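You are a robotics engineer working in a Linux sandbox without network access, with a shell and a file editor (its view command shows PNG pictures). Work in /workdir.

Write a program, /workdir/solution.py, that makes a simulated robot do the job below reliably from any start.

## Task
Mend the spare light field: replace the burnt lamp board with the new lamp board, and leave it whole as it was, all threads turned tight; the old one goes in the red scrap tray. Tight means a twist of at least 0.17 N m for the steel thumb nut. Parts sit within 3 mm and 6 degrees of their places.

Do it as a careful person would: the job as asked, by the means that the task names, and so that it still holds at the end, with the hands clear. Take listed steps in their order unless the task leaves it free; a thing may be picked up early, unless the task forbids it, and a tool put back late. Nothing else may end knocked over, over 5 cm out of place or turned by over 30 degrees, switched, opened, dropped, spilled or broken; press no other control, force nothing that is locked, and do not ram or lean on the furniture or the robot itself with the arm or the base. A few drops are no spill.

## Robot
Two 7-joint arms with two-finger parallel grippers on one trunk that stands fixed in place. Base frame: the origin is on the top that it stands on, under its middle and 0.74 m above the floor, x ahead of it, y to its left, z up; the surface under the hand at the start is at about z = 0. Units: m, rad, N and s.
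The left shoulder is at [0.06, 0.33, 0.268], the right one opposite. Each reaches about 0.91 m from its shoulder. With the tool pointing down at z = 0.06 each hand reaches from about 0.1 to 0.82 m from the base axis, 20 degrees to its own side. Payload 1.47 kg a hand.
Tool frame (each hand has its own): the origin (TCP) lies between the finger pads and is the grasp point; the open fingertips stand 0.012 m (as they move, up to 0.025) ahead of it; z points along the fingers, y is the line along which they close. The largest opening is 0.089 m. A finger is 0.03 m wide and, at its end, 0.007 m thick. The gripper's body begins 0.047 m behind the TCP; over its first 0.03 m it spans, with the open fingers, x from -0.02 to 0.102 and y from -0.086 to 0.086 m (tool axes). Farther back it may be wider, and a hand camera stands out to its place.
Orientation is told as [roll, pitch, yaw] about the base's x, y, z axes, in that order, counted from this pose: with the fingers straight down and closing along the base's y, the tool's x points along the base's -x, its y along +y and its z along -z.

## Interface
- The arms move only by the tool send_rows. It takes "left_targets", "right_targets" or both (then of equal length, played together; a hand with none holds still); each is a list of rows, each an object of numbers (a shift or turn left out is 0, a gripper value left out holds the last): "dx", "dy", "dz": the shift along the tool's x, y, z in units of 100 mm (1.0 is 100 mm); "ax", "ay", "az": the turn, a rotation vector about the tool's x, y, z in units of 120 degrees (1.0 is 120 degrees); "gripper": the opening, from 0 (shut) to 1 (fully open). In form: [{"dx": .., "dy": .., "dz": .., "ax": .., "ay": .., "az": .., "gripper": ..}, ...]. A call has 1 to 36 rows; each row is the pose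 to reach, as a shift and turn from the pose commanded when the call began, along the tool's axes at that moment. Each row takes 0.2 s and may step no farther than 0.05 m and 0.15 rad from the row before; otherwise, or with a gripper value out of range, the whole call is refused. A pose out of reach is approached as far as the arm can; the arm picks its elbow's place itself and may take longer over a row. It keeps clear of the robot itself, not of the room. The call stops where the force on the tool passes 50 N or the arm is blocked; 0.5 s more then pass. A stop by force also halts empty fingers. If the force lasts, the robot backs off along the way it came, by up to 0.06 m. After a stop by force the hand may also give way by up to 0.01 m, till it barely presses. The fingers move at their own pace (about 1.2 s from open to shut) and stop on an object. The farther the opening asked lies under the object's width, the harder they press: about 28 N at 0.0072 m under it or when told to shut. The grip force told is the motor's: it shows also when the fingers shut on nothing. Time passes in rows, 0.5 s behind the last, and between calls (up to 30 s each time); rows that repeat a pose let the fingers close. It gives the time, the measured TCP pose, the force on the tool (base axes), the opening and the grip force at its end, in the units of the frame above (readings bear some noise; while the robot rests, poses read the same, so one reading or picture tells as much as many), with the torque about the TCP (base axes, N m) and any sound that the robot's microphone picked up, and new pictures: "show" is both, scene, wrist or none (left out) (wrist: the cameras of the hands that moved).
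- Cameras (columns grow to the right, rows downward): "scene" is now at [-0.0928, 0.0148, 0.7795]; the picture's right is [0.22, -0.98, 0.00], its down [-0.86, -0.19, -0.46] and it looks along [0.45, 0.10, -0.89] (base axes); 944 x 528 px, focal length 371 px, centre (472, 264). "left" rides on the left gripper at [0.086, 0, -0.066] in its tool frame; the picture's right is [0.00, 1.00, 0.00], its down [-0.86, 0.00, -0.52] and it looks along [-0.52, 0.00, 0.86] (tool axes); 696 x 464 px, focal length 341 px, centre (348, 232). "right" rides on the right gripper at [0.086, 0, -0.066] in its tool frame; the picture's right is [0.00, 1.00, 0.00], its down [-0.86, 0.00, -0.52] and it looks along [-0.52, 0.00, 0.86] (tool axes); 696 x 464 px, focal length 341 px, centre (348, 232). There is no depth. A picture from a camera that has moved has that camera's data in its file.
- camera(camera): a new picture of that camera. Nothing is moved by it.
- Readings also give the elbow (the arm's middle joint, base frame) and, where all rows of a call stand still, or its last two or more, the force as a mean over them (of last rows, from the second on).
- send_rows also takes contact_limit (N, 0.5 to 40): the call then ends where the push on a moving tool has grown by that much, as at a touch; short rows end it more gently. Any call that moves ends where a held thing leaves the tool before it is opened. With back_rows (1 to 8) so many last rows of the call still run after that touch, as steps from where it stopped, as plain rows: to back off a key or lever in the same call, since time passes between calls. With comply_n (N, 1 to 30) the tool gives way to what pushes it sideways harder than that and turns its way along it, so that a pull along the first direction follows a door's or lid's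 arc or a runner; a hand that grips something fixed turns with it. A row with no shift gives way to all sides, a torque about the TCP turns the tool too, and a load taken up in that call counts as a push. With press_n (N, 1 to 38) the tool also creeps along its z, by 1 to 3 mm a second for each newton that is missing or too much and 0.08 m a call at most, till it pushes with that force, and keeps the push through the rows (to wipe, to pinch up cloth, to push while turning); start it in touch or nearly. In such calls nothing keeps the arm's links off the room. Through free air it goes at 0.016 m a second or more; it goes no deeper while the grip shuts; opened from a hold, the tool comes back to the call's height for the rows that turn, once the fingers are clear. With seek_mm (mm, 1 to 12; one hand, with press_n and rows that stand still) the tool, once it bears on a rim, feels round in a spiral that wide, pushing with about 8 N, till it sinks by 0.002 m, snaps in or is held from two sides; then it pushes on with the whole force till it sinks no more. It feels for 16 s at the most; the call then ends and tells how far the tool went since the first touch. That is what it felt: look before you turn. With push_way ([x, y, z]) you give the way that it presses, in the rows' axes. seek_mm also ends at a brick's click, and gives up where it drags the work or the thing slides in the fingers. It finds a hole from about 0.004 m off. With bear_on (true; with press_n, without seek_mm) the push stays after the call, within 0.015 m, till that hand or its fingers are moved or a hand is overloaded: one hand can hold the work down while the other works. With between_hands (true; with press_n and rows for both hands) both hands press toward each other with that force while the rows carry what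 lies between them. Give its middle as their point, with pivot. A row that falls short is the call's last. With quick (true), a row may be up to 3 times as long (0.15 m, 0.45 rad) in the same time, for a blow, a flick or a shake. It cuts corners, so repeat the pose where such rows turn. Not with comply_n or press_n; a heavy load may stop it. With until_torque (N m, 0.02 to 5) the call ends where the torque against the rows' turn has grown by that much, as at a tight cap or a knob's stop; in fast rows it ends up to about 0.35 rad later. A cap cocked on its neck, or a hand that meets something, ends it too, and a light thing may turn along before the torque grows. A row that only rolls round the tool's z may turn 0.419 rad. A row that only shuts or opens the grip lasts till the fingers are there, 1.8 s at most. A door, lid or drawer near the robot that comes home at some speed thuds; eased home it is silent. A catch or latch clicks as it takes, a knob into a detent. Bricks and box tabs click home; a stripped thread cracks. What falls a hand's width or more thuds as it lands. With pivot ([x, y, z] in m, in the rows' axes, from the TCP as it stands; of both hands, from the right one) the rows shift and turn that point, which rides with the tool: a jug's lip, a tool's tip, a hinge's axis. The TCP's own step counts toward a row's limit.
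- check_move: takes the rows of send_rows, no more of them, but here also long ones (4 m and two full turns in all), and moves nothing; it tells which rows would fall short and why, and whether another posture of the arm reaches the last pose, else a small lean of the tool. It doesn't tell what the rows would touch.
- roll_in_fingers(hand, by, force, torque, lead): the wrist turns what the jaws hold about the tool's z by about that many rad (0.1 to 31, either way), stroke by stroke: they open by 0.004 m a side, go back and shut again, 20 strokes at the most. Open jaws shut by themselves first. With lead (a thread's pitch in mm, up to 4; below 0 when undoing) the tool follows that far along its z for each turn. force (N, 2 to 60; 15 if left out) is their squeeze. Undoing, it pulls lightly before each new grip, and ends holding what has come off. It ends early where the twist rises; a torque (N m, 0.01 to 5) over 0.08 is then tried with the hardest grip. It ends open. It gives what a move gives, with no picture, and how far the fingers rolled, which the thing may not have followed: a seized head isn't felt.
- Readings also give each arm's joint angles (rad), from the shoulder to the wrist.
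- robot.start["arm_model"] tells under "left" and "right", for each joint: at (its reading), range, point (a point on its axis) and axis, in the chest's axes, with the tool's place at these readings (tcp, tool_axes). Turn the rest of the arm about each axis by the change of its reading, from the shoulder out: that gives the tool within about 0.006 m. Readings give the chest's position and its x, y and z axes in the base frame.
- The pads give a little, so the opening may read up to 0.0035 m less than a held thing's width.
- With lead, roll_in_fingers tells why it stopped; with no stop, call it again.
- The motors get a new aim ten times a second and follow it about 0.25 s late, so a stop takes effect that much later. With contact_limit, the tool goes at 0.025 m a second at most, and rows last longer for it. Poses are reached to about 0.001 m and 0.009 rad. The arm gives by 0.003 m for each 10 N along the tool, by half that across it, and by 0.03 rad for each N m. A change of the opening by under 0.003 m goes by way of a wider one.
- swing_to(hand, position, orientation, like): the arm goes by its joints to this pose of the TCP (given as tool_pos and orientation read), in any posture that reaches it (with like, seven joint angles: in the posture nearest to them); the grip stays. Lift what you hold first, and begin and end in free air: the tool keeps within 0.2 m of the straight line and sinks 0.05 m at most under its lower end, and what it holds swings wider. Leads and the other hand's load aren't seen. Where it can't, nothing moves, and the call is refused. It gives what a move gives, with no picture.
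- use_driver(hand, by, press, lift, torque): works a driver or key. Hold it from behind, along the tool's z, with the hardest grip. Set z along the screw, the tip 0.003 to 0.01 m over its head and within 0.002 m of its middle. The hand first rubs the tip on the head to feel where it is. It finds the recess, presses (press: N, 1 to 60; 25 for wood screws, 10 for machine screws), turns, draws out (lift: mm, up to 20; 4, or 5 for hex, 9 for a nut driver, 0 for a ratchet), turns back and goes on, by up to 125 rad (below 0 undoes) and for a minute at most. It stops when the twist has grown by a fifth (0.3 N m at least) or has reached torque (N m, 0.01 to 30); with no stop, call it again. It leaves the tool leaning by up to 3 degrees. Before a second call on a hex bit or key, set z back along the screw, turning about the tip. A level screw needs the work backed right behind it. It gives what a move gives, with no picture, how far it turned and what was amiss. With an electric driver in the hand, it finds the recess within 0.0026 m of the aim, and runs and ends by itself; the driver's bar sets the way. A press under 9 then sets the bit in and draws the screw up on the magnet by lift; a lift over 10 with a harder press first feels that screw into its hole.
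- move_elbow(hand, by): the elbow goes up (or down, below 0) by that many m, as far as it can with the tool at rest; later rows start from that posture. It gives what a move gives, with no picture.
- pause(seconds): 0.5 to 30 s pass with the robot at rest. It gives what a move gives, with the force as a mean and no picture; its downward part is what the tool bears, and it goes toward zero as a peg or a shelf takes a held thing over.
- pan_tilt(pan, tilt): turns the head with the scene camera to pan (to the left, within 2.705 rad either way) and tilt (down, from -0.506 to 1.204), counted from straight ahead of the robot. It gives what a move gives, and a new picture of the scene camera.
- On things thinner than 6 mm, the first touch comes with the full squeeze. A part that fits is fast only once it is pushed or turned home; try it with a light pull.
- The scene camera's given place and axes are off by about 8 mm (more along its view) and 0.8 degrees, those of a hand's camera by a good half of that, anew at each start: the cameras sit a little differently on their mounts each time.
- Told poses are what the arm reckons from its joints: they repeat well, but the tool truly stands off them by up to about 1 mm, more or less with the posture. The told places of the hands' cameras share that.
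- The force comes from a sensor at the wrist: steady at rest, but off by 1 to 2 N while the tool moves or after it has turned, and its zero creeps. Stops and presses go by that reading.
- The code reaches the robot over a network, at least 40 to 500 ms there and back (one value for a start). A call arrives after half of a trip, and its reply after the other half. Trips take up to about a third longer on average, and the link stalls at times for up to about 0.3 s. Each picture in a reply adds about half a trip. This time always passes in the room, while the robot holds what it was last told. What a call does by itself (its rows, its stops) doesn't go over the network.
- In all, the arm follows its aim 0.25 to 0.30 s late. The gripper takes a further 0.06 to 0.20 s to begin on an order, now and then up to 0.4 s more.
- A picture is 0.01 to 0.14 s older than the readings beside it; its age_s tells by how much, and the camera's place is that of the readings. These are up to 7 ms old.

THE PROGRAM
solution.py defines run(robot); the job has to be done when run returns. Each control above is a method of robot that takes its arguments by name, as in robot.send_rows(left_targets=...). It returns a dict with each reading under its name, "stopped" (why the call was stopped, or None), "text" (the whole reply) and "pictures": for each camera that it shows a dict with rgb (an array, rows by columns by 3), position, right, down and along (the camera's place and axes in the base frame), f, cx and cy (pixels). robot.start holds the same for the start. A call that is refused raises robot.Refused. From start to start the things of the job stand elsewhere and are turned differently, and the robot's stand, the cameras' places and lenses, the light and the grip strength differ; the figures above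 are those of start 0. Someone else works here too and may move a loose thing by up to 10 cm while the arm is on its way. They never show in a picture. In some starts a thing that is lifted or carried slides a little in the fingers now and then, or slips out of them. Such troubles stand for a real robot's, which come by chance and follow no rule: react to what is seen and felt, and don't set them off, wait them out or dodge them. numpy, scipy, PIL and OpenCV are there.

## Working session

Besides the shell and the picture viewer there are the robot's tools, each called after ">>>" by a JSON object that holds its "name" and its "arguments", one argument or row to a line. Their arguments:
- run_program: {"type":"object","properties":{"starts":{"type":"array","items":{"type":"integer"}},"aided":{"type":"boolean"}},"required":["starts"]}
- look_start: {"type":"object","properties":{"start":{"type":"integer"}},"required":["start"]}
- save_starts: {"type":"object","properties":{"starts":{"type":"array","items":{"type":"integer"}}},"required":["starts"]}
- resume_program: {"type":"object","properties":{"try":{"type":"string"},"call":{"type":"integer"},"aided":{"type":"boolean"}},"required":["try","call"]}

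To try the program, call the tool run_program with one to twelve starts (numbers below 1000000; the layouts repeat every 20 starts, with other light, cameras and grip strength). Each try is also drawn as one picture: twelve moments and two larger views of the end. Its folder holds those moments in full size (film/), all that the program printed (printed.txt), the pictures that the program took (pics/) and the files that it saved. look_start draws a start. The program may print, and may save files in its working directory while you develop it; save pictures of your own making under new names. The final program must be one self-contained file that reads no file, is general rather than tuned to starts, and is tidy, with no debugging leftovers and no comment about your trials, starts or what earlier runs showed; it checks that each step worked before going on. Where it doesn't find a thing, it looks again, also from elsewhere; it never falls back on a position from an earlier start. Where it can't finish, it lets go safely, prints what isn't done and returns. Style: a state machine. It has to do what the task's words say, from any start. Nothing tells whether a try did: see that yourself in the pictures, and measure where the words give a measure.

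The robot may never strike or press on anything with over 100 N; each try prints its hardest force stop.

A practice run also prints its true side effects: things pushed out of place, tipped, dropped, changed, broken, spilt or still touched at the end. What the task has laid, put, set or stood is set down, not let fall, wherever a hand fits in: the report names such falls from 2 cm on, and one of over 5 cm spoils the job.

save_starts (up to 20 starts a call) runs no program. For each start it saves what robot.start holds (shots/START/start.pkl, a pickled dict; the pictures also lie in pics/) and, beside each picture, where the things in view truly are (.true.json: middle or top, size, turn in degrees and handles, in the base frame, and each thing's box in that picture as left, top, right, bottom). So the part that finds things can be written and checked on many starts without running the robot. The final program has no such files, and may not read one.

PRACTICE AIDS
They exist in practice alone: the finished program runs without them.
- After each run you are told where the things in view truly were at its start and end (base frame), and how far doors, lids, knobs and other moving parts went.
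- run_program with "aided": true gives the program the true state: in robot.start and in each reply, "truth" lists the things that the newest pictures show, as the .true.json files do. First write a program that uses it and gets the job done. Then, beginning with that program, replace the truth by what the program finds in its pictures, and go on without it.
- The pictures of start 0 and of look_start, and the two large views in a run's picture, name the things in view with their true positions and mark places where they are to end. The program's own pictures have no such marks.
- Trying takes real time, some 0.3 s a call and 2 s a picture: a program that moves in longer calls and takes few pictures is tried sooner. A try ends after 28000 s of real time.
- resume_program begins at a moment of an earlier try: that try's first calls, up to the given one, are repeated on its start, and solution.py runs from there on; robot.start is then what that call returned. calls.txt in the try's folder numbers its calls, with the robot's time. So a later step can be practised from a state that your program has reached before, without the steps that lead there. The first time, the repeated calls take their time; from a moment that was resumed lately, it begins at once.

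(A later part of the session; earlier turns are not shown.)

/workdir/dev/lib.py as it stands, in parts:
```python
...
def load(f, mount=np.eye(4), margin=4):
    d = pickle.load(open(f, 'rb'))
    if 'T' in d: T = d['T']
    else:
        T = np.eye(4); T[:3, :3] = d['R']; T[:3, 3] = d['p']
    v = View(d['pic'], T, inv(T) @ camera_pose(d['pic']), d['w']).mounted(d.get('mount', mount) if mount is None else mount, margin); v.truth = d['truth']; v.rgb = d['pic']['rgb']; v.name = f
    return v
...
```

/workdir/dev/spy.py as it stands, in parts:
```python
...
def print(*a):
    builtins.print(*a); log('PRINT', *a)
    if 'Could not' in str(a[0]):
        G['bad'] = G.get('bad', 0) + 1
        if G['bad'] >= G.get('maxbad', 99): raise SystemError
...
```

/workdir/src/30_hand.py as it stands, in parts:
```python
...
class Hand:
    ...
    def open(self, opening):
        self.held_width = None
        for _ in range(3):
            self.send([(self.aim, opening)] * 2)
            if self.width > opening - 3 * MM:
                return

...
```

```bash
cd /workdir && cat src/40_bench.py
```

```text
# ---------------------------------------------------------------- parts and ways to hold them

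Grip = namedtuple("Grip", "tool width opening cost")        # tool is a pose in the part's frame
PITCHES = (-0.53, 1.05)     # how far the tool can lean close to the bench, toward its camera and away from it


def grips_at(point, depth, width, openings, yaws=(0,), roll=0.0, pitches=(0, -0.3, 0.3), cost=0.0):
    """Ways to hold a point of a part with the fingertips up to depth beyond it; lengths in mm."""
    return [Grip(tool_pose(np.array(point) * MM, yaw, roll, pitch)
                 @ pose((aside * MM, 0, (depth - back) * MM - finger_reach(width * MM)), flip),
                 width * MM, opening * MM,
                 cost + 0.5 * (pitch != 0) + 0.1 * back + 0.05 * abs(aside) + 0.05 * (openings[0] - opening))
            for yaw, pitch, opening, back, aside, flip
            in product(yaws, pitches, openings, (0, 2, 4, 6), (0, -4, 4, -7, 7, -10, 10), (0, math.pi))]


def pitch_for(in_hand, tilt):
    """The tool's pitch that comes nearest to giving a held nut this tilt, and by how much it misses."""
    middle = np.mean(PITCHES)
    wanted = middle + wrap(tilt - math.atan2(-in_hand[0, 2], -in_hand[2, 2]) - middle)
    pitch = np.clip(wanted, *PITCHES)
    return pitch, abs(wanted - pitch)


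def resting_tilt(in_hand):
    """How to set down a held nut: upright if the hand can lean that far, else on its side or upside down."""
    return min((0, math.pi / 2, -math.pi / 2, math.pi), key=lambda tilt: abs(tilt) + 5 * pitch_for(in_hand, tilt)[1])


def for_righting(grip):
    """A nut's grip with the cost added of how far from upright, and how high, it would have to let the nut go."""
    tilt = resting_tilt(inv(grip.tool))
    pitch, miss = pitch_for(inv(grip.tool), tilt)
    T = tool_pose((0, 0, 0), pitch=pitch)
    fall = max(0, NUT.lowest(T @ inv(grip.tool)) - apply(T, hand_points(grip.width))[:, 2].min())
    return grip._replace(cost=grip.cost + 4 * abs(tilt) + 8 * miss + 0.15 * fall / MM)


NUT_GRIPS = [for_righting(grip) for grip in
             grips_at((0, 0, 9), 6, 24, (36, 29), yaws=np.arange(6) * NUT_FLAT, pitches=(0, math.pi))
             + grips_at((0, 0, 9), 5, 24, (36, 29), pitches=np.arange(1, 24) * math.pi / 12)]
FRAME_GRIPS = [grip for x, y, _ in patch((34,), (48.45,), 0)
               for grip in grips_at((x, y, 14.3), 5, 7, (20,), roll=-math.copysign(0.17, y))]
PANE_GRIPS = [grip for s in SIDES for grip in grips_at((0, 63 * s, 10), 5.5, 6, (19,))]
BOARD_GRIPS = grips_at((0, 0, 12), 6.5, 14, (28,)) + grips_at((0, 0, 12), 6.5, 22, (34,), (math.pi / 2,), cost=0.6)


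@dataclass(eq=False)
class Part:
    """A thing on the bench."""
    name: str
    shape: Shape
    grips: list = None
    seat: np.ndarray = None         # its place in the housing's frame
    level: float = None             # the height at which it lies, if it is never lifted
    pose: np.ndarray = None         # None while it is not known
    last_seen: np.ndarray = None    # where its middle was when it went missing
    views: list = None              # in which it was last found

    def lay(self, T):
        """Note where it lies. A nut has no heading, so it gets one that keeps its y axis level."""
        if self.shape is NUT:
            heading, tilt = math.atan2(T[1, 2], T[0, 2]), tilt_of(T)
            if math.sin(tilt) < 0.12:
                heading, tilt = WORK_YAW, math.pi * round(tilt / math.pi)
            self.pose = pose(NUT.middle(T), heading, pitch=tilt) @ pose(-UP * NUT.height / 2)
        else:
            T = T if self.level is None else at_height(levelled(T), self.level)
            self.pose = facing(levelled(T) if tilt_of(T) < 0.015 else T, pose(yaw=WORK_YAW))

    def lose(self):
        self.last_seen, self.pose = self.shape.middle(self.pose), None

    def is_at(self, T, aside, above):
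        """Whether no corner is farther than that from where it would be at T."""
        P = self.pose @ pose(yaw=yaw_of(inv(self.pose) @ T)) if self.shape is NUT else facing(self.pose, T)
        errors = apply(P, self.shape.corners) - apply(T, self.shape.corners)
        return norm(errors[:, :2], axis=1).max() < aside and np.abs(errors[:, 2]).max() < above


# ---------------------------------------------------------------- finding and handling parts

KIT_TOP = 0.009
SEEN = 0.36             # agreement from which a part counts as seen
HEADROOM = 0.015        # between the hand or its load and what they pass over
PADS = pose((0, 0, 0.019))                                      # where the fingers hold a part, in the tool frame
IN_HAND = np.array([0.003, 0.0005, 0.005, 0.04, 0.1, 0.012])    # how it may shift and turn there
OVERTURNED = pose((0, 0, 0.018), roll=math.pi)                  # a nut the other way up, its head in the same place
LEAFLET_SPACE = Solid([(400 * s, y, z) for s in SIDES for y, z in ((-158, 0), (-350, 265), (-600, 265), (-600, 0))])


def along_sight(shape, T, view, gripped):
    """A small held part's pose, moved a little along the line of sight to where the pads took it.

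    One picture tells the direction of a small thing far better than its distance.
    """
    sight, across = shape.middle(T) - view.camera[:3, 3], view.tool[:3, 0]
    off = (shape.middle(gripped) - shape.middle(T)) @ across
    return shifted(T, sight * off / (sight @ across)) if shape.half[0] < 0.05 and abs(off) < 2.2 * MM else T


def clear_place(part, kit, taken):
    """Where on the kit board to lay a part: near to where it is, with room for the fingers around it."""
    half = part.shape.half
    u, v = (np.arange(-reach, reach, 0.005) for reach in KIT.half - half - (0.02 if part.shape is NUT else 0))
    spots = np.array(list(product(u, v, [KIT_TOP])))
    room = np.full(len(spots), 0.03 if part.shape is NUT else 0.02)
    for shape, T in taken:
        corners = apply(inv(kit) @ T, shape.corners)[:, :2]
        apart = np.maximum(corners.min(axis=0) - spots[:, :2], spots[:, :2] - corners.max(axis=0)) - half
        room = np.minimum(room, apart.max(axis=1))
    way = norm(apply(kit, spots)[:, :2] - part.pose[:2, 3], axis=1)
    return kit @ pose(spots[np.argmax(30 * room - way)])


class Bench:
    """What is known about the things on the bench, and the skills that act on them."""

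    def __init__(self, hand):
        self.hand = hand
        self.kit = Part("kit board", KIT, level=0.0)
        self.tray = Part("scrap tray", TRAY, level=KIT_TOP)
        self.housing = Part("housing", HOUSING, level=KIT_TOP)
        self.burnt = Part("burnt lamp board", BURNT_BOARD, BOARD_GRIPS, pose((0, 0, 0.008)))
        self.new = Part("new lamp board", NEW_BOARD, BOARD_GRIPS, pose((0, 0, 0.008)))
        self.pane = Part("pane", PANE, PANE_GRIPS, pose((0, 0, 0.032)))
        self.frame = Part("frame", FRAME, FRAME_GRIPS, pose((0, 0, 0.035)))
        self.nuts = [Part("thumb nut", NUT, NUT_GRIPS, pose((0.068 * s, 0, 0.041))) for s in SIDES]
        self.parts = [self.kit, self.tray, self.housing, self.burnt, self.new, self.pane, self.frame, *self.nuts]
        self.load = self.in_hand = self.as_gripped = None
        self.opening = FULL_OPENING

    def bodies(self, *but):
        return [(part.shape, part.pose) for part in self.parts
                if part.pose is not None and part not in (self.load, *but)]

    def seat(self, part):
        return self.housing.pose @ part.seat

    def seated(self, part, above=1.8 * MM):
        return part.seat is not None and part.pose is not None and part.is_at(self.seat(part), 2.7 * MM, above)

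    def on_field(self, part):
        """Whether the part is in its place on the light field, though a nut need not be screwed down."""
        return self.seated(part, above=0.009)

    def lies_free(self, part):
        """Whether the part lies right way up on the kit board or the table, and touches no other."""
        return (tilt_of(part.pose) < 0.25 and part.pose[2, 3] < KIT_TOP + 2.5 * MM
                and clearance(part.shape, part.pose, self.bodies(part, self.kit)) > MM)

    # -- moving about

    def has_room(self, T, opening, *but):
        """Whether the hand at T touches nothing, nor comes where the leaflet leans back behind the kit board."""
        points = apply(T, hand_points(opening))
        room = [points[:, 2], LEAFLET_SPACE.distance(apply(inv(self.kit.pose), points))]
        return np.min(room + [shape.distance(points, P) for shape, P in self.bodies(*but)]) > 0.3 * MM

    def withdraw(self):
        """Bring the empty hand high over the kit board, and the arm into its upright posture."""
        hand, home = self.hand, tool_pose(self.kit.pose[:3, 3] + UP * 0.27, WORK_YAW)
        hand.move(at_height(hand.aim, max(hand.aim[2, 3], 0.15)))
        hand.move(home)
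        hand.straighten(home)

    def travel(self, T, opening=None):
        """Take the hand and its load to T, over the top of what lies on the way."""
        hand = self.hand
        points = hand_points(max(hand.width, opening or 0))
        if self.load:
            points = np.vstack([points, apply(self.in_hand, self.load.shape.surface)])
        elif hand.is_contorted():
            self.withdraw()
        relief = Relief(self.bodies(), margin=0.012)
        height = 0
        for P in [hand.tool] + hand.way(T, 0.01, 0.08):
            swept = apply(P, points)
            height = max(height, P[2, 3] + HEADROOM + (relief.under(swept) - swept[:, 2]).max())
        if hand.tool[2, 3] < height - 2 * MM:
            hand.move(at_height(hand.aim, height))
        if T[2, 3] < height - 2 * MM:
            hand.move(at_height(T, height), opening)
        hand.move(T, opening)

    # -- looking

    def view_from(self, point, distance, yaw, pitch):
        self.travel(self.hand.sighting(point, distance, yaw, pitch), FULL_OPENING)
        return self.hand.look()

    def two_views(self, point, distance):
        return [self.view_from(point, distance, WORK_YAW, pitch) for pitch in (0.34, -0.12)]

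    def overview(self, yaw=0.0):
        """Views from high above that take in the kit board and the table around it."""
        places = (0.18, 0.04, -0.08) if yaw == 0 else (0.22, 0.0, -0.18)
        return [self.view_from(apply(self.kit.pose, (u, 0, 0)), 0.38, yaw, 0.34) for u in places]

    def outlooks(self, part):
        """Views in which to look for a missing part, with the middle and half size of the area to search."""
        if part.last_seen is not None:
            yield self.two_views(part.last_seen * (1, 1, 0), 0.28), part.last_seen, (0.12, 0.12)
        for yaw in (0.0, WORK_YAW):
            yield self.overview(yaw), *self.surroundings()

    def surroundings(self):
        return apply(self.kit.pose, (0, 0.045, 0)), (0.22, 0.4)

    def confirm(self, part, guess):
        """Look closely at a guessed pose from two sides; if the part is there, note its exact pose."""
        shape, others = part.shape, self.bodies(part)
        views = self.two_views(shape.middle(guess), 0.15 + 0.55 * shape.half[0])
        spread = (0.004, 0.004, 0.003, 0.06, 0.06, 0.06) if part.level is None else (0.004, 0.004, 1e-4, MM, MM, 0.05)
        fits = [refine(shape, guess, views, spread, others)]
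        if shape is NUT:
            fits.append(refine(shape, fits[0][0] @ OVERTURNED, views, spread, others))
        for T, score in sorted(fits, key=lambda found: -found[1]):
            if score > SEEN and rests(shape, T, others, 3 * MM):
                part.lay(T)
                part.views = views
                return True
        return False

    def spot(self, part, views, centre, half):
        """Search the views for a part, on its seat too, and confirm the likeliest poses; tells whether one held."""
        shape, bodies = part.shape, self.bodies(part)
        found = []
        if part.seat is not None:
            found = [refine(shape, raised(self.seat(part), 3 * MM), views, (MM, MM, 0.004, 0.05, 0.05, 0.02), bodies)]
        views = [view.without(bodies) for view in views]
        for roll in shape.rolls:
            found += search(shape, views, centre, half, bodies, roll, part.level)
        poses = [T for T, score in sorted(found, key=lambda guess: -guess[1]) if score > 0.6 * SEEN]
        return bool(poses) and any(self.confirm(part, guess) for guess in distinct(np.array(poses), 0.02)[:3])

    def locate(self, part):
        """Find a part: where it was left, else near there, else anywhere on and around the kit board."""
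        if part.pose is not None:
            if self.confirm(part, part.pose):
                return
            part.lose()
        if not any(self.spot(part, *outlook) for outlook in self.outlooks(part)):
            raise Mishap(f"the {part.name} is nowhere to be seen")

    def review(self):
        """Find the loose parts again, since someone may have moved them."""
        for part in self.parts:
            if part.grips and not self.on_field(part):
                self.locate(part)

    def locate_field(self):
        """Find the light field by its topmost layer and its studs; all that is mounted on it goes along."""
        mounted = [self.housing] + [part for part in self.parts if self.on_field(part)]
        top = next(part for part in (self.frame, self.pane, self.housing) if part in mounted)
        before = top.pose
        in_place = self.confirm(top, before)
        if not in_place:
            T, score = search(top.shape, self.overview(), before[:3, 3], (0.12, 0.12), [], level=before[2, 3])[0]
            top.lay(T if score > SEEN else before)
        change = levelled(top.pose) @ inv(levelled(at_height(before, top.pose[2, 3])))
        for part in mounted:
            part.pose = part.pose if part is top else change @ part.pose
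        if not in_place:
            raise Mishap("the light field is no longer where it was")
        if top is not self.housing and not all(nut in mounted for nut in self.nuts):
            self.housing.lay(fit(HOUSING, self.housing.pose, top.views, (MM, MM, 1e-5, 1e-4, 1e-4, 0.01),
                                 self.bodies(self.housing), spans=(4, 2, 2)))

    def look_in_hand(self):
        """Measure how the load sits in the fingers; it may have slid and turned in the plane of the pads."""
        view, shape = self.hand.look(), self.load.shape
        slid = to_vector(inv(PADS) @ self.in_hand @ inv(self.as_gripped) @ PADS) * (1, 0, 1, 0, 1, 0)
        guess = PADS @ from_vector(slid) @ inv(PADS) @ self.as_gripped
        for spread in (IN_HAND, IN_HAND * (1.5, 2, 1.5, 4, 4, 2)):
            T, score = refine(shape, view.tool @ guess, [view], spread, self.bodies(), inv(guess) @ PADS)
            if score > 1.3 * SEEN:
                break
        if score < 0.8 * SEEN:
            raise Mishap(f"the {self.load.name} cannot be made out in the hand")
        self.load.pose = along_sight(shape, T, view, view.tool @ self.as_gripped)
        self.in_hand = inv(view.tool) @ self.load.pose

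    # -- picking and placing

    def choose_grip(self, part):
        """The handiest grip for which the hand has room and which the arm reaches."""
        def awkwardness(grip):
            T = part.pose @ grip.tool
            lean, yaw = lean_and_yaw(T)
            return grip.cost + 2 * lean @ lean + 0.1 * abs(wrap(yaw - WORK_YAW)) - 2 * T[0, 3] + 0.1 * T[1, 3]

        out_of_reach = []
        for grip in sorted((grip for grip in part.grips if (part.pose @ grip.tool)[2, 2] < -0.45), key=awkwardness):
            T = part.pose @ grip.tool
            if any(np.allclose(T[:3, :3], turn) for turn in out_of_reach):
                continue
            if self.has_room(T, grip.opening) and self.has_room(T, grip.width, part):
                if self.hand.reaches(T):
                    return grip
                out_of_reach.append(T[:3, :3])
        raise Mishap(f"there is no way to grip the {part.name}")

    def reach_for(self, part, grip):
        """Put the open fingers around a located part, with a last look on the way."""
        hand, others = self.hand, self.bodies(part)
        self.opening = grip.opening
        self.travel(part.pose @ grip.tool @ pose(-UP * 0.028), grip.opening)
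        view = hand.look()
        T = fit(part.shape, part.pose, part.views + [view], (MM, MM, MM, 0.02, 0.02, 0.02), others)
        if agreement(part.shape, T, [view], others) < 0.7 * SEEN:
            raise Mishap(f"the {part.name} is no longer where it was")
        part.lay(T)
        goal = facing(part.pose, T) @ grip.tool
        hand.settle(goal @ pose(-UP * 0.016))
        hand.feel(goal, 3 * MM, 4.0)
        if not hand.is_at(goal, 2.5 * MM, 0.05):
            raise Mishap(f"the fingers did not get around the {part.name}")

    def take_up(self, part, by):
        """Lift the gripped part gently until it is free."""
        self.load = part
        self.in_hand = self.as_gripped = inv(self.hand.tool) @ part.pose
        top = raised(self.hand.aim, by)
        if all(self.hand.feel(top, limit=limit) for limit in (4.0, 4.0, 6.0)):
            self.let_go()
            raise Mishap(f"the {part.name} does not come free")
        self.look_in_hand()

    def pick(self, part):
        """Take a located part into the hand."""
        grip = self.choose_grip(part)
        self.reach_for(part, grip)
        self.hand.close(grip.width)
        self.take_up(part, 0.028)

    def tool_for(self, goal):
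        """The handiest tool pose that puts the load at the goal, or at its like."""
        if self.load.shape is NUT:
            T = tool_pose((0, 0, 0), WORK_YAW, pitch=pitch_for(self.in_hand, math.atan2(goal[1, 2], goal[2, 2]))[0])
            return shifted(T, NUT.middle(goal) - NUT.middle(T @ self.in_hand))
        return min((goal @ pose(yaw=yaw) @ inv(self.in_hand) for yaw in (0, math.pi)),
                   key=lambda T: abs(wrap(lean_and_yaw(T)[1] - WORK_YAW)))

    def lower(self, goal, entry=0.0):
        """Lower the load to the goal from the height at which it enters its place; gives how far short it stays."""
        hand, shape = self.hand, self.load.shape
        self.travel(self.tool_for(raised(goal, entry + HEADROOM)))
        self.look_in_hand()
        if entry:
            hand.settle(self.tool_for(raised(goal, entry + 3 * MM)))
        end = self.tool_for(raised(goal, -2 * MM))
        if hand.feel(end) and hand.tool[2, 3] > end[2, 3] + 4.5 * MM:
            hand.feel(end, limit=6.0)
        self.look_in_hand()
        return shape.highest(self.load.pose) - shape.highest(goal)

    def let_go(self):
        """Open the fingers and draw them back."""
        part, self.load = self.load, None
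        self.hand.open(self.opening)
        if part:
            part.lay(self.hand.tool @ self.in_hand)
        self.hand.move(self.hand.aim @ pose(-UP * 0.025))

    def free_spot(self, blocked=()):
        """A pose for the load on the kit board that is clear, and leaves room for the covers still to come off."""
        part = self.load
        taken = self.bodies(self.kit) + [(part.shape, T) for T in blocked]
        if part.shape is not NUT:
            return clear_place(part, self.kit.pose, taken)
        for cover in filter(self.on_field, (self.frame, self.pane)):
            taken.append((cover.shape, clear_place(cover, self.kit.pose, taken)))
        T = self.tool_for(pose(clear_place(part, self.kit.pose, taken)[:3, 3], WORK_YAW, pitch=resting_tilt(self.in_hand)))
        lowest = min(NUT.lowest(T @ self.in_hand), apply(T, hand_points(NUT_WIDTH))[:, 2].min())
        return raised(T @ self.in_hand, KIT_TOP - lowest)

    def put_aside(self):
        """Set the load down on a free spot of the kit board, or on another one if something is in the way there."""
        blocked = []
        while True:
            spot = self.free_spot(blocked)
            if self.lower(spot) < 2.7 * MM or len(blocked) == 2:
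                break
            blocked.append(spot)
            self.hand.move(raised(self.hand.aim, 0.035))
        self.let_go()

    def lay_free(self, part):
        """See to it that a located part lies right way up and by itself. A nut is righted a quarter turn at a time."""
        for _ in range(4):
            if not self.lies_free(part):
                self.pick(part)
                self.put_aside()
                self.locate(part)
        if not self.lies_free(part):
            raise Mishap(f"the {part.name} does not lie flat")
```

```bash
cd /workdir && cat src/50_job.py; cat dev/spy.py; cat dev/build.py; cat dev/stop4.py
```

```text
# ---------------------------------------------------------------- the job

THREAD = 0.0065         # how far a nut rises from tight until it is off the thread
STUD_TOP = 0.053        # in the housing's frame
FIRM_TWIST = 0.28       # N m to which a nut is turned
LEAST_TWIST = 0.22      # the 0.17 N m asked for, and the wrist sensor's error on top
BOARD_RIM = 0.008       # height at which a board enters its seat
TRAY_FLOOR = 0.004
NUT_TCP = 0.028         # height of the TCP over a nut's underside while it is turned
NUDGES = [(0, 0), (0, 0), (0.9, 0), (-0.9, 0), (0, 0.9), (0, -0.9), (1, 1), (-1, -1), (1, -1), (-1, 1)]
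ATTEMPTS = 6


class State(Enum):
    SURVEY = "find the light field and the kit"
    UNDO_FIRST_NUT = "undo the first thumb nut"
    UNDO_SECOND_NUT = "undo the second thumb nut"
    TAKE_OFF_FRAME = "take off the frame"
    TAKE_OFF_PANE = "take off the pane"
    SCRAP_BOARD = "lay the burnt lamp board in the scrap tray"
    FIT_BOARD = "fit the new lamp board"
    FIT_PANE = "put the pane back"
    FIT_FRAME = "put the frame back"
    FASTEN_FIRST_NUT = "turn the first thumb nut tight"
    FASTEN_SECOND_NUT = "turn the second thumb nut tight"
    CHECK = "check the finished work"


class Job:
    """Works through the states in order. A mishap leads by way of recover back into the same state."""

    def __init__(self, robot):
        self.robot, self.hand = robot, Hand(robot)
        self.bench = bench = Bench(self.hand)
        self.pending = set(State)
        self.actions = {
            State.SURVEY: self.survey,
            State.UNDO_FIRST_NUT: partial(self.undo, bench.nuts[0]),
            State.UNDO_SECOND_NUT: partial(self.undo, bench.nuts[1]),
            State.TAKE_OFF_FRAME: partial(self.take_off, bench.frame),
            State.TAKE_OFF_PANE: partial(self.take_off, bench.pane),
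            State.SCRAP_BOARD: self.scrap,
            State.FIT_BOARD: partial(self.mount, bench.new),
            State.FIT_PANE: partial(self.mount, bench.pane),
            State.FIT_FRAME: partial(self.mount, bench.frame),
            State.FASTEN_FIRST_NUT: partial(self.fasten, bench.nuts[0]),
            State.FASTEN_SECOND_NUT: partial(self.fasten, bench.nuts[1]),
            State.CHECK: self.check,
        }

    def run(self):
        attempts = Counter()
        while self.pending:
            state = next(state for state in State if state in self.pending)
            attempts[state] += 1
            if attempts[state] > ATTEMPTS:
                print("Not done:", "; ".join(state.value for state in State if state in self.pending))
                return
            if self.attempt(self.actions[state], state.value):
                self.pending.remove(state)
            else:
                self.recover()
        print("Done: the light field is closed with the new lamp board, and the burnt one lies in the scrap tray.")

    def attempt(self, action, aim):
        """Run an action; tells whether it worked."""
        try:
            action()
        except (Mishap, self.robot.Refused, ValueError, cv2.error) as trouble:
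            print(f"Could not {aim} yet: {trouble}")
            return False
        return True

    def recover(self):
        """Set down whatever is held, by touch alone, and bring the empty hand up into the clear."""
        bench, hand = self.bench, self.hand
        if bench.load and not hand.held_width:
            bench.load.pose = hand.tool @ bench.in_hand
            bench.load.lose()
            bench.load = None
        if bench.load:
            self.attempt(lambda: bench.travel(raised(bench.tool_for(bench.free_spot()), 0.09)), "reach a free spot")
            self.attempt(lambda: hand.feel(at_height(hand.aim, KIT_TOP)), "set the part down")
        self.attempt(bench.let_go, "let go")
        if bench.kit.pose is not None:
            self.attempt(bench.withdraw, "withdraw the hand")

    # -- finding the work

    def survey(self):
        bench, hand = self.bench, self.hand
        for part in bench.parts:
            part.pose = None
        self.find_kit()
        self.park_right_arm()
        bench.withdraw()
        views = bench.overview()
        rows, columns, clear = views[1].cells(views[1].project(apply(bench.kit.pose, KIT.spots * (0.8, 0.7, 1))))
        hand.kit_blue = np.median(views[1].blueness[rows, columns][clear])
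        for view in views:
            view.kit_blue = hand.kit_blue
        level = KIT_TOP + bench.frame.seat[2, 3]
        frame, score = search(FRAME, views[1:2], bench.kit.pose[:3, 3], (0.2, 0.35), [], level=level)[0]
        if score < 0.5 * SEEN:
            raise Mishap("the light field is nowhere to be seen")
        self.calibrate(at_height(levelled(frame), level))
        for view in views:
            view.mounted(hand.mount)
        bench.kit.lay(search(KIT, views, bench.kit.pose[:3, 3], (0.04, 0.04), [], level=0.0)[0][0])
        for part in (bench.tray, bench.new):
            if not bench.spot(part, views, *bench.surroundings()):
                bench.locate(part)

    def find_kit(self):
        """Find the kit board with the head's camera, turning the head if need be."""
        for pan in (None, 0.0, 0.5, -0.5):
            reply = self.robot.start if pan is None else self.robot.pan_tilt(pan=pan, tilt=1.1)
            view = View(reply["pictures"]["scene"])
            T, score = search(KIT, [view], np.array([0.38, 0.0]), (0.25, 0.4), [], level=0.0)[0]
            if score > 0.7 * SEEN:
                self.bench.kit.lay(T)
                return
        raise Mishap("the kit board is nowhere to be seen")

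    def park_right_arm(self):
        aside = min(0.0, self.bench.kit.pose[1, 3] - 0.1)
        bearing = math.atan2(aside, 0.27)
        self.robot.swing_to(hand="right", position=[0.33, aside - 0.33, 0.38], orientation=[0, 0, bearing + math.pi],
                            like=[bearing, -0.55, 0.0, 2.1, 0.0, 1.55, 0.0])

    def calibrate(self, frame):
        """Look at the closed light field from all round, to learn its pose and that of the hand's camera."""
        bench, hand = self.bench, self.hand
        bench.frame.lay(frame)
        views = []
        for yaw, pitch, aside in ((0, 0.2, -0.06), (0, 0.2, 0.06), (WORK_YAW, 0.54, 0), (WORK_YAW, 0.1, -0.08),
                                  (WORK_YAW, 0, 0), (math.pi, 0.2, 0), (4.4, 0.2, 0)):
            hand.move(tool_pose(frame[:3, 3] + UP * 0.075, yaw, pitch=pitch) @ pose((0, aside, 0)))
            views.append(hand.look())
        frame, mount = calibrate(FRAME, frame, views, [])
        if min(agreement(FRAME, frame, [view.mounted(mount)]) for view in views) < SEEN:
            raise Mishap("the views of the light field do not agree")
        hand.mount = mount
        bench.housing.lay(frame @ inv(bench.frame.seat))
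        for part in (bench.burnt, bench.pane, bench.frame, *bench.nuts):
            part.lay(bench.seat(part))

    # -- taking apart

    def grip_nut(self, nut, turn):
        """Put the open fingers around a nut on its stud, ready to turn it that far; gives the tool's pose."""
        yaw = round(self.hand.middle_yaw(nut.pose) / NUT_FLAT) * NUT_FLAT - turn / 2
        nut.lay(levelled(nut.pose))
        self.bench.reach_for(nut, Grip(tool_pose(UP * NUT_TCP, yaw - WORK_YAW), NUT_WIDTH, NUT_OPENING, 0))
        return tool_pose(nut.pose[:3, 3] + UP * NUT_TCP, yaw)

    def turn_nut(self, nut, turn, strokes, hold=False, **options):
        """Turn a located nut on its stud stroke by stroke, and perhaps hold on to it; tells whether it was stopped."""
        start = self.grip_nut(nut, turn)
        lowest = self.bench.seat(nut)[2, 3] + NUT_TCP
        return any(self.hand.stroke(raised(start, count * turn * THREAD_LEAD), turn, (lowest, lowest + THREAD),
                                    hold and count == strokes - 1, **options) for count in range(strokes))

    def undo(self, nut):
        bench, hand = self.bench, self.hand
        if bench.on_field(nut):
            bench.review()
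            bench.locate_field()
        bench.locate(nut)
        if bench.on_field(nut):
            to_go = bench.seat(nut)[2, 3] + THREAD - nut.pose[2, 3]
            if self.turn_nut(nut, STROKE, max(2, math.ceil(to_go / (STROKE * THREAD_LEAD) + 0.7)), hold=True):
                raise Mishap("the hand was stopped while it turned the nut")
            hand.close(NUT_WIDTH)
            nut.lay(pose(hand.tool[:3, 3] - UP * NUT_TCP))
            bench.take_up(nut, 0.02)
            bench.put_aside()
            bench.locate(nut)
        bench.lay_free(nut)

    def take_off(self, cover):
        bench = self.bench
        if bench.on_field(cover):
            bench.review()
            bench.locate_field()
        else:
            bench.locate(cover)
        bench.lay_free(cover)

    def is_scrapped(self):
        """Look whether the burnt board lies on the floor of the tray."""
        bench = self.bench
        bench.locate(bench.burnt)
        return bench.burnt.is_at(raised(bench.tray.pose, TRAY_FLOOR), aside=0.008, above=3 * MM)

    def scrap(self):
        bench = self.bench
        if self.is_scrapped():
            return
        bench.locate(bench.tray)
        bench.pick(bench.burnt)
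        if bench.lower(raised(bench.tray.pose, TRAY_FLOOR)) > 5 * MM:
            raise Mishap("the burnt lamp board did not reach the tray's floor")
        bench.let_go()
        if not self.is_scrapped():
            raise Mishap("the burnt lamp board does not lie in the tray")

    # -- putting together

    def mount(self, part, short=0.0):
        """Put a part on its seat, or that much short of it."""
        bench, hand = self.bench, self.hand
        bench.locate(part)
        if bench.seated(part, above=short + 1.8 * MM):
            return
        bench.lay_free(part)
        bench.locate_field()
        goal = raised(bench.seat(part), short)
        entry = BOARD_RIM if part is bench.new else STUD_TOP - part.seat[2, 3] - short
        bench.pick(part)
        for nudge in NUDGES:
            if not bench.has_room(bench.tool_for(raised(goal, 2 * MM)), bench.opening):
                raise Mishap(f"the {part.name} sits badly in the hand")
            bench.lower(goal @ pose(np.r_[nudge, 0] * MM), entry)
            if part.is_at(goal, 3.5 * MM, max(3 * MM, entry - 9 * MM)):
                break
            hand.feel(raised(hand.tool, goal[2, 3] + entry + 4 * MM - part.shape.lowest(part.pose)), limit=6.0)
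        else:
            raise Mishap(f"the {part.name} does not go into its place")
        bench.let_go()
        part.lay(goal)
        bench.locate(part)
        if not bench.seated(part, above=short + 1.8 * MM):
            raise Mishap(f"the {part.name} does not sit in its place")

    def fasten(self, nut):
        bench = self.bench
        self.mount(nut, short=THREAD)
        before = nut.pose[2, 3]
        stopped = self.turn_nut(nut, -STROKE, 11, until_torque=0.12)
        bench.let_go()
        bench.locate_field()
        nut.lay(bench.seat(nut))
        bench.locate(nut)
        if not bench.seated(nut):
            if stopped and bench.on_field(nut) and nut.pose[2, 3] > before - MM:
                self.turn_nut(nut, STROKE, 2)
            raise Mishap("the nut did not run down its thread")
        self.pull_tight(nut)

    def pull_tight(self, nut):
        """Turn a run-down nut on in small steps until the wrist measures enough twist."""
        hand = self.hand
        self.grip_nut(nut, -2 * NUT_FLAT)
        rest, most = hand.twist, 0.0
        hand.close(NUT_WIDTH)
        for _ in range(25):
            hand.send([(hand.aim @ pose(yaw=0.05), None)])
            most = max(most, hand.twist - rest)
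            if most >= FIRM_TWIST:
                break
        self.bench.let_go()
        if most < LEAST_TWIST:
            raise Mishap(f"the nut took a twist of only {most:.2f} N m")

    def check(self):
        """Look over the finished work with the hand clear."""
        bench = self.bench
        bench.locate(bench.tray)
        if not self.is_scrapped():
            self.pending.add(State.SCRAP_BOARD)
            raise Mishap("the burnt lamp board has left the tray")
        bench.locate_field()
        for nut, state in zip(bench.nuts, (State.FASTEN_FIRST_NUT, State.FASTEN_SECOND_NUT)):
            bench.locate(nut)
            if not bench.seated(nut):
                self.pending.add(state)
                raise Mishap("a nut is not down on the frame")
        bench.withdraw()


def run(robot):
    Job(robot).run()


# ======================= dev only
import pickle, time, builtins, traceback
np.set_printoptions(suppress=True, precision=2, linewidth=200)
_f = open('log.txt', 'w')
G = dict(t=0, n=0, truth=[], pic=0, job=None)
def log(*a): builtins.print('%6.1f #%d' % (G['t'], G['n']), *a, file=_f, flush=True)
def print(*a):
    builtins.print(*a); log('PRINT', *a)
    if 'Could not' in str(a[0]):
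        G['bad'] = G.get('bad', 0) + 1
        if G['bad'] >= G.get('maxbad', 99): raise SystemError
TN = {'kit board': 'kit', 'scrap tray': 'red scrap', 'housing': 'housing', 'burnt lamp board': 'burnt', 'new lamp board': 'new', 'pane': 'pane', 'frame': 'field frame', 'thumb nut': 'nut'}
SN = {KIT: 'kit', TRAY: 'red scrap', HOUSING: 'housing', BURNT_BOARD: 'burnt', NEW_BOARD: 'new', PANE: 'pane', FRAME: 'field frame', NUT: 'nut'}
def err(shape, T):
    if T is None: return 'none'
    m = shape.middle(T); s = '%s %s y%.1f t%.1f' % (SN[shape], (m * 1000).round(1), math.degrees(yaw_of(T)), math.degrees(tilt_of(T)))
    c = [t for t in G['truth'] if SN[shape] in t['name'] and 'centre' in t]
    if c:
        t = min(c, key=lambda t: norm(m - t['centre']))
        s += ' ERR %s y%s t%s' % (((m - t['centre']) * 1000).round(1), t['yaw'], t['tilt'])
    return s
class Spy:
    def __init__(s, r): s.r = r; s.start = r.start; s.Refused = r.Refused
    def __getattr__(s, name):
        def call(**k):
            if name == 'send_rows' and 'inject' in G: G['inject'](s.r, k)
            G['n'] += 1
            rep = getattr(s.r, name)(**k)
            G['t'] = rep.get('time_s', G['t'])
            if rep.get('truth'): G['truth'] = rep['truth']
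            if 'left' in (rep.get('pictures') or {}):
                h, b = G['job'].hand, G['job'].bench; p = dict(rep['pictures']['left']); p['rgb'] = cv2.imencode('.png', p['rgb'])[1]; o = rep['left_orientation']
                pickle.dump(dict(pic=p, T=tool_pose(rep['left_tool_pos'], o[2], o[0], o[1]), lens=h.lens, w=rep['left_grip_width'], mount=h.mount, kb=h.kit_blue, truth=rep.get('truth'), parts=[q.pose for q in b.parts], load=b.parts.index(b.load) if b.load else None, in_hand=b.in_hand), open('v%04d.pkl' % G['n'], 'wb'))
            if name == 'check_move':
                if 'short' in rep['text']: log('   check', rep['text'][:200])
            elif 'left_tool_pos' in rep:
                log('      .', name[:4], len(k.get('left_targets', [])), {a: b for a, b in k.items() if np.isscalar(b)} or '', 'p', (np.array(rep['left_tool_pos']) * 1000).round(1), 'o', rep['left_orientation'], 'F', rep['left_contact_force'], 'Tz', rep['left_torque'][2], 'w', rep['left_grip_width'], 'q', np.round(rep['left_joint angles'], 1), 'el', rep['left_elbow'],
                    ('STOP ' + rep['stopped'][:90]) if rep['stopped'] else '', [a + ' ' + str(rep[a])[:60] for a in rep if 'reach' in a or 'sound' in a or 'hardest' in a or 'heard' in a] or '')
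            return rep
        return call
def after(owner, name, fn, before=None):
    old = owner[name] if isinstance(owner, dict) else getattr(owner, name)
    def new(*a, **k):
        if before: before(*a, **k)
        r = old(*a, **k)
        if fn: fn(r, *a, **k)
        return r
    if isinstance(owner, dict): owner[name] = new
    else: setattr(owner, name, new)
after(globals(), 'refine', lambda r, shape, T, views, *a, **k: len(a) > 1 and log('   refine%d' % len(views), err(shape, r[0]), 'q%.2f' % r[1]))
after(globals(), 'search', lambda r, shape, *a, **k: log('   search', SN[shape], [err(shape, T) + ' q%.2f' % q for T, q in r[:2]]))
after(globals(), 'calibrate', lambda r, shape, T, views, o: log('   calib', err(shape, r[0]), to_vector(r[1]) * 1000, np.array([agreement(shape, r[0], [v.mounted(r[1])]) for v in views])))
after(Bench, 'confirm', lambda r, b, p, g: r or log('  NOT CONFIRMED', p.name))
after(Bench, 'locate_field', lambda r, b: log('  field', err(HOUSING, b.housing.pose)))
after(Bench, 'reach_for', lambda r, b, p, g: log('  reached', err(p.shape, p.pose), 'cost %.2f' % g.cost, to_vector(g.tool)[:3] * 1000))
after(Bench, 'look_in_hand', lambda r, b: log('  in hand', b.in_hand[:3, 3] * 1000, np.degrees(tool_angles(inv(b.in_hand)))))
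after(Bench, 'lower', lambda r, b, g, *a: log('  lowered %.1f' % (r * 1000), 'goal', g[:3, 3] * 1000, 'off', (b.load.pose[:3, 3] - g[:3, 3]) * 1000, 'tilt %.1f' % math.degrees(tilt_of(b.load.pose))))
for n in ('survey', 'undo', 'take_off', 'scrap', 'mount', 'fasten', 'check', 'recover', 'pull_tight'):
    after(Job, n, None, (lambda n: lambda j, *a, **k: log('STATE', n, getattr(a[0], 'name', '') if a else ''))(n))
def snapshot(job):
    h, b = job.hand, job.bench
    pickle.dump(dict(mount=h.mount.tolist(), kb=float(h.kit_blue), lens=h.lens.tolist(), parts=[None if p.pose is None else p.pose.tolist() for p in b.parts], pending=[s.name for s in job.pending]), open('s%04d.pkl' % G['n'], 'wb'))
def run(robot):
    spy = Spy(robot)
    if RESUME: spy.start = dict(robot.pause(seconds=0.5), pictures=robot.camera(camera='left')['pictures'])
    job = G['job'] = Job(spy)
    if RESUME:
        G['n'] = RESUME['n'] + 2
        job.hand.mount, job.hand.kit_blue = np.array(RESUME['mount']), RESUME['kb']
        for p, T in zip(job.bench.parts, RESUME['parts']): p.pose = None if T is None else np.array(T)
        job.pending = {State[n] for n in RESUME['pending']}
    for s in State: after(job.actions, s, None, lambda: snapshot(job))
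    if 'setup' in G: G['setup'](job, robot)
    t = time.process_time()
    try: job.run()
    except SystemError: print('dev stop')
    except Exception: print(traceback.format_exc()[-900:])
    log('END cpu', time.process_time() - t)
"""build.py [final] | [dev] [resume=runs/X/sNNNN.pkl] [extra files]"""
import sys, glob, pickle, re
s = ''.join(open(f).read() for f in sorted(glob.glob('/workdir/src/*.py')))
if 'final' not in sys.argv:
    r = [a[7:] for a in sys.argv if a.startswith('resume=')]
    s += '\nRESUME = %r\n' % (dict(pickle.load(open(r[0], 'rb')), n=int(r[0][-8:-4])) if r else None) + open('/workdir/dev/spy.py').read()
    s += ''.join(open(a).read() for a in sys.argv[1:] if a.endswith('.py'))
open('/workdir/solution.py', 'w').write(s)
compile(s, 'solution.py', 'exec')
G['maxbad'] = 6
```

```bash
cd /workdir && python dev/build.py dev dev/stop4.py && cp -r src src_v3 && python - <<'E'
import pickle,glob
d=pickle.load(open('shots/11/start.pkl','rb'))
print(d['arm_model']['left'].keys())
print(d['arm_model']['left']['point'][0])
E
cat dev/sum.py; cat dev/lib.py; cat dev/ed.py; ls runs | tail -20; df -h . | tail -1
```

```text
dict_keys(['at', 'range', 'point', 'axis', 'slides', 'tcp', 'tool_axes'])
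[0.06, 0.33, 0.0]
"""sum.py runprefix : short summary of each run"""
import sys,glob,re,numpy as np
for d in sorted(glob.glob('/workdir/runs/%s_*'%sys.argv[1]),key=lambda s:int(s.split('start')[1].split('_')[0])):
    L=open(d+'/log.txt').read().splitlines(); st=''; out=[]; el=[]; tz=[]; q=[]; F=0; z0=None
    for l in L:
        if 'STATE' in l:
            st=l.split('STATE')[1].strip()
            if st.startswith('mount'): out.append('|'+st.split()[1][:3])
            if st=='pull_tight': tz.append(0)
        if '      . ' in l:
            el.append(eval(re.search(r' el (\[[^]]*\])',l)[1])); F=max(F,np.linalg.norm(eval(re.search(r' F (\[[^]]*\])',l)[1])))
            if st=='pull_tight': tz[-1]=max(tz[-1],float(re.search(r'Tz (\S+)',l)[1]))
        if 'reached' in l and 'cost' in l: z0=None
        if 'in hand [' in l:
            z=np.array(re.search(r'in hand \[([^]]*)\]',l)[1].split(),float)
            if z0 is not None and np.linalg.norm(z-z0)>2.5: out.append('slid%s%s'%(l.split()[1],(z-z0).round().astype(int)))
            z0=z
        if 'lowered' in l and (st.startswith('mount') or float(l.split('lowered')[1].split()[0])>2.2): out.append('%.0f'%float(l.split('lowered')[1].split()[0]))
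        if 'refine' in l: q.append((float(l.split(' q')[-1]),l.split()[3]+l.split()[1]))
        if 'PRINT' in l and 'Done:' not in l: out.append('<%s %s>'%(l.split()[1],l.split(':',1)[-1].strip()[:60]))
        if 'NOT CONF' in l: out.append('NC'+l.split()[1])
    print(d.split('/')[-1],L[-1].split()[0],'el %.2f'%np.min(el,0)[2],'F%.0f'%F,'tz',tz,'q',sorted(q)[:2],' '.join(out))
import glob, pickle, sys, os, time
exec(''.join(open(f).read() for f in sorted(glob.glob('/workdir/src/*.py'))))
from PIL import Image
np.set_printoptions(suppress=True, precision=2, linewidth=200)
def load(f, mount=np.eye(4), margin=4):
    d = pickle.load(open(f, 'rb'))
    if 'T' in d: T = d['T']
    else:
        T = np.eye(4); T[:3, :3] = d['R']; T[:3, 3] = d['p']
    v = View(d['pic'], T, inv(T) @ camera_pose(d['pic']), d['w']).mounted(d.get('mount', mount) if mount is None else mount, margin); v.truth = d['truth']; v.rgb = d['pic']['rgb']; v.name = f
    return v
def true_pose(v, name, k=0):
    c = [t for t in v.truth if name in t['name'] and 'centre' in t]
    if len(c) <= k: return None
    t = c[k]
    return pose([t['centre'][0], t['centre'][1], t['centre'][2] - t['size'][2] / 2 if t['tilt'] else t['foot_top_z'][0]], math.radians(t['yaw']))
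def draw(v, items, k=2, crop=None, others=()):
    im = cv2.resize(v.rgb, None, fx=k, fy=k, interpolation=cv2.INTER_CUBIC)
    cs, _ = cv2.findContours(cv2.resize((~v.clear).astype(np.uint8), None, fx=k, fy=k), cv2.RETR_LIST, cv2.CHAIN_APPROX_SIMPLE)
    cv2.drawContours(im, cs, -1, (255, 255, 0), 1)
    for shape, T in items:
        i, p, n, o = match_edges(v, shape, T, [b for b in items if b[1] is not T] + list(others), 2)
        for q, e in zip(p, o):
            cv2.circle(im, tuple(int(a) for a in np.rint((q + 0.5) * k - 0.5)), 1, (0, 255, 0) if abs(e) < 1 else (255, 0, 0), -1)
    if crop: im = im[crop[1] * k:crop[3] * k, crop[0] * k:crop[2] * k]
    return im
def save(ims, cols=2, f='/workdir/pics/a.png'):
    h, w = max(i.shape[0] for i in ims), max(i.shape[1] for i in ims)
    W = np.zeros((h * ((len(ims) + cols - 1) // cols), w * cols, 3), np.uint8)
    for k, i in enumerate(ims): W[(k // cols) * h:(k // cols) * h + i.shape[0], (k % cols) * w:(k % cols) * w + i.shape[1]] = i
    Image.fromarray(W).save(f)
def cal(run, pat='*_cal.pkl'):
    vs = [load(f) for f in sorted(glob.glob(f'/workdir/runs/{run}/{pat}'))]
    T = true_pose(vs[0], 'frame')
    others = [(NUT, T @ pose([0.068 * s, 0, 0.006])) for s in SIDES] + [(PANE, raised(T, -0.003))]
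    T1, m = fit_mount(FRAME, T, vs, np.eye(4), others, spans=(25, 20, 15, 12, 10, 7, 5, 3, 2, 2, 2))
    return vs, T, T1, m, others
NAMES=['kit','tray','housing','burnt','new','pane','frame','nut0','nut1']; SHAPES=[KIT,TRAY,HOUSING,BURNT_BOARD,NEW_BOARD,PANE,FRAME,NUT,NUT]
def V(run,n):
    d=pickle.load(open('/workdir/runs/%s/v%04d.pkl'%(run,n),'rb')); d['pic']['rgb']=cv2.imdecode(d['pic']['rgb'],1)
    v=View(d['pic'],d['T'],d['lens'],d['w'],d['kb']).mounted(d['mount']); v.truth=d['truth']; v.rgb=d['pic']['rgb']; v.d=d
    v.P=dict(zip(NAMES,d['parts']))
    if d['load'] is not None: v.P[NAMES[d['load']]]=d['T']@d['in_hand']
    v.B=lambda *but:[(s,v.P[n]) for s,n in zip(SHAPES,NAMES) if v.P[n] is not None and n not in but]
    return v
def nums(run): return [int(f[-8:-4]) for f in sorted(glob.glob('/workdir/runs/%s/v*.pkl'%run))]
import glob
def sub(old, new, count=1):
    fs=[f for f in sorted(glob.glob('/workdir/src/*.py'))+['/workdir/dev/spy.py','/workdir/dev/lib.py'] if old in open(f).read()]
    assert len(fs)==1, (old, fs)
    s=open(fs[0]).read(); assert count==0 or s.count(old)==count, (old, s.count(old))
    open(fs[0],'w').write(s.replace(old,new))
def span(a, b, new):
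    fs=[f for f in sorted(glob.glob('/workdir/src/*.py'))+['/workdir/dev/spy.py'] if a in open(f).read()]
    assert len(fs)==1, (a, fs)
    s=open(fs[0]).read(); assert s.count(a)==1, a
    i=s.index(a); j=s.index(b,i+1) if b else len(s)
    open(fs[0],'w').write(s[:i]+new+s[j:])
011_start0
011_start10
011_start2
011_start3
012_start0
012_start10
012_start2
012_start3
013_start1
013_start11
013_start12
013_start13
013_start14
013_start15
013_start4
013_start5
013_start6
013_start7
013_start8
013_start9
/dev/vda        252G  4.3G   77G   6% /
```

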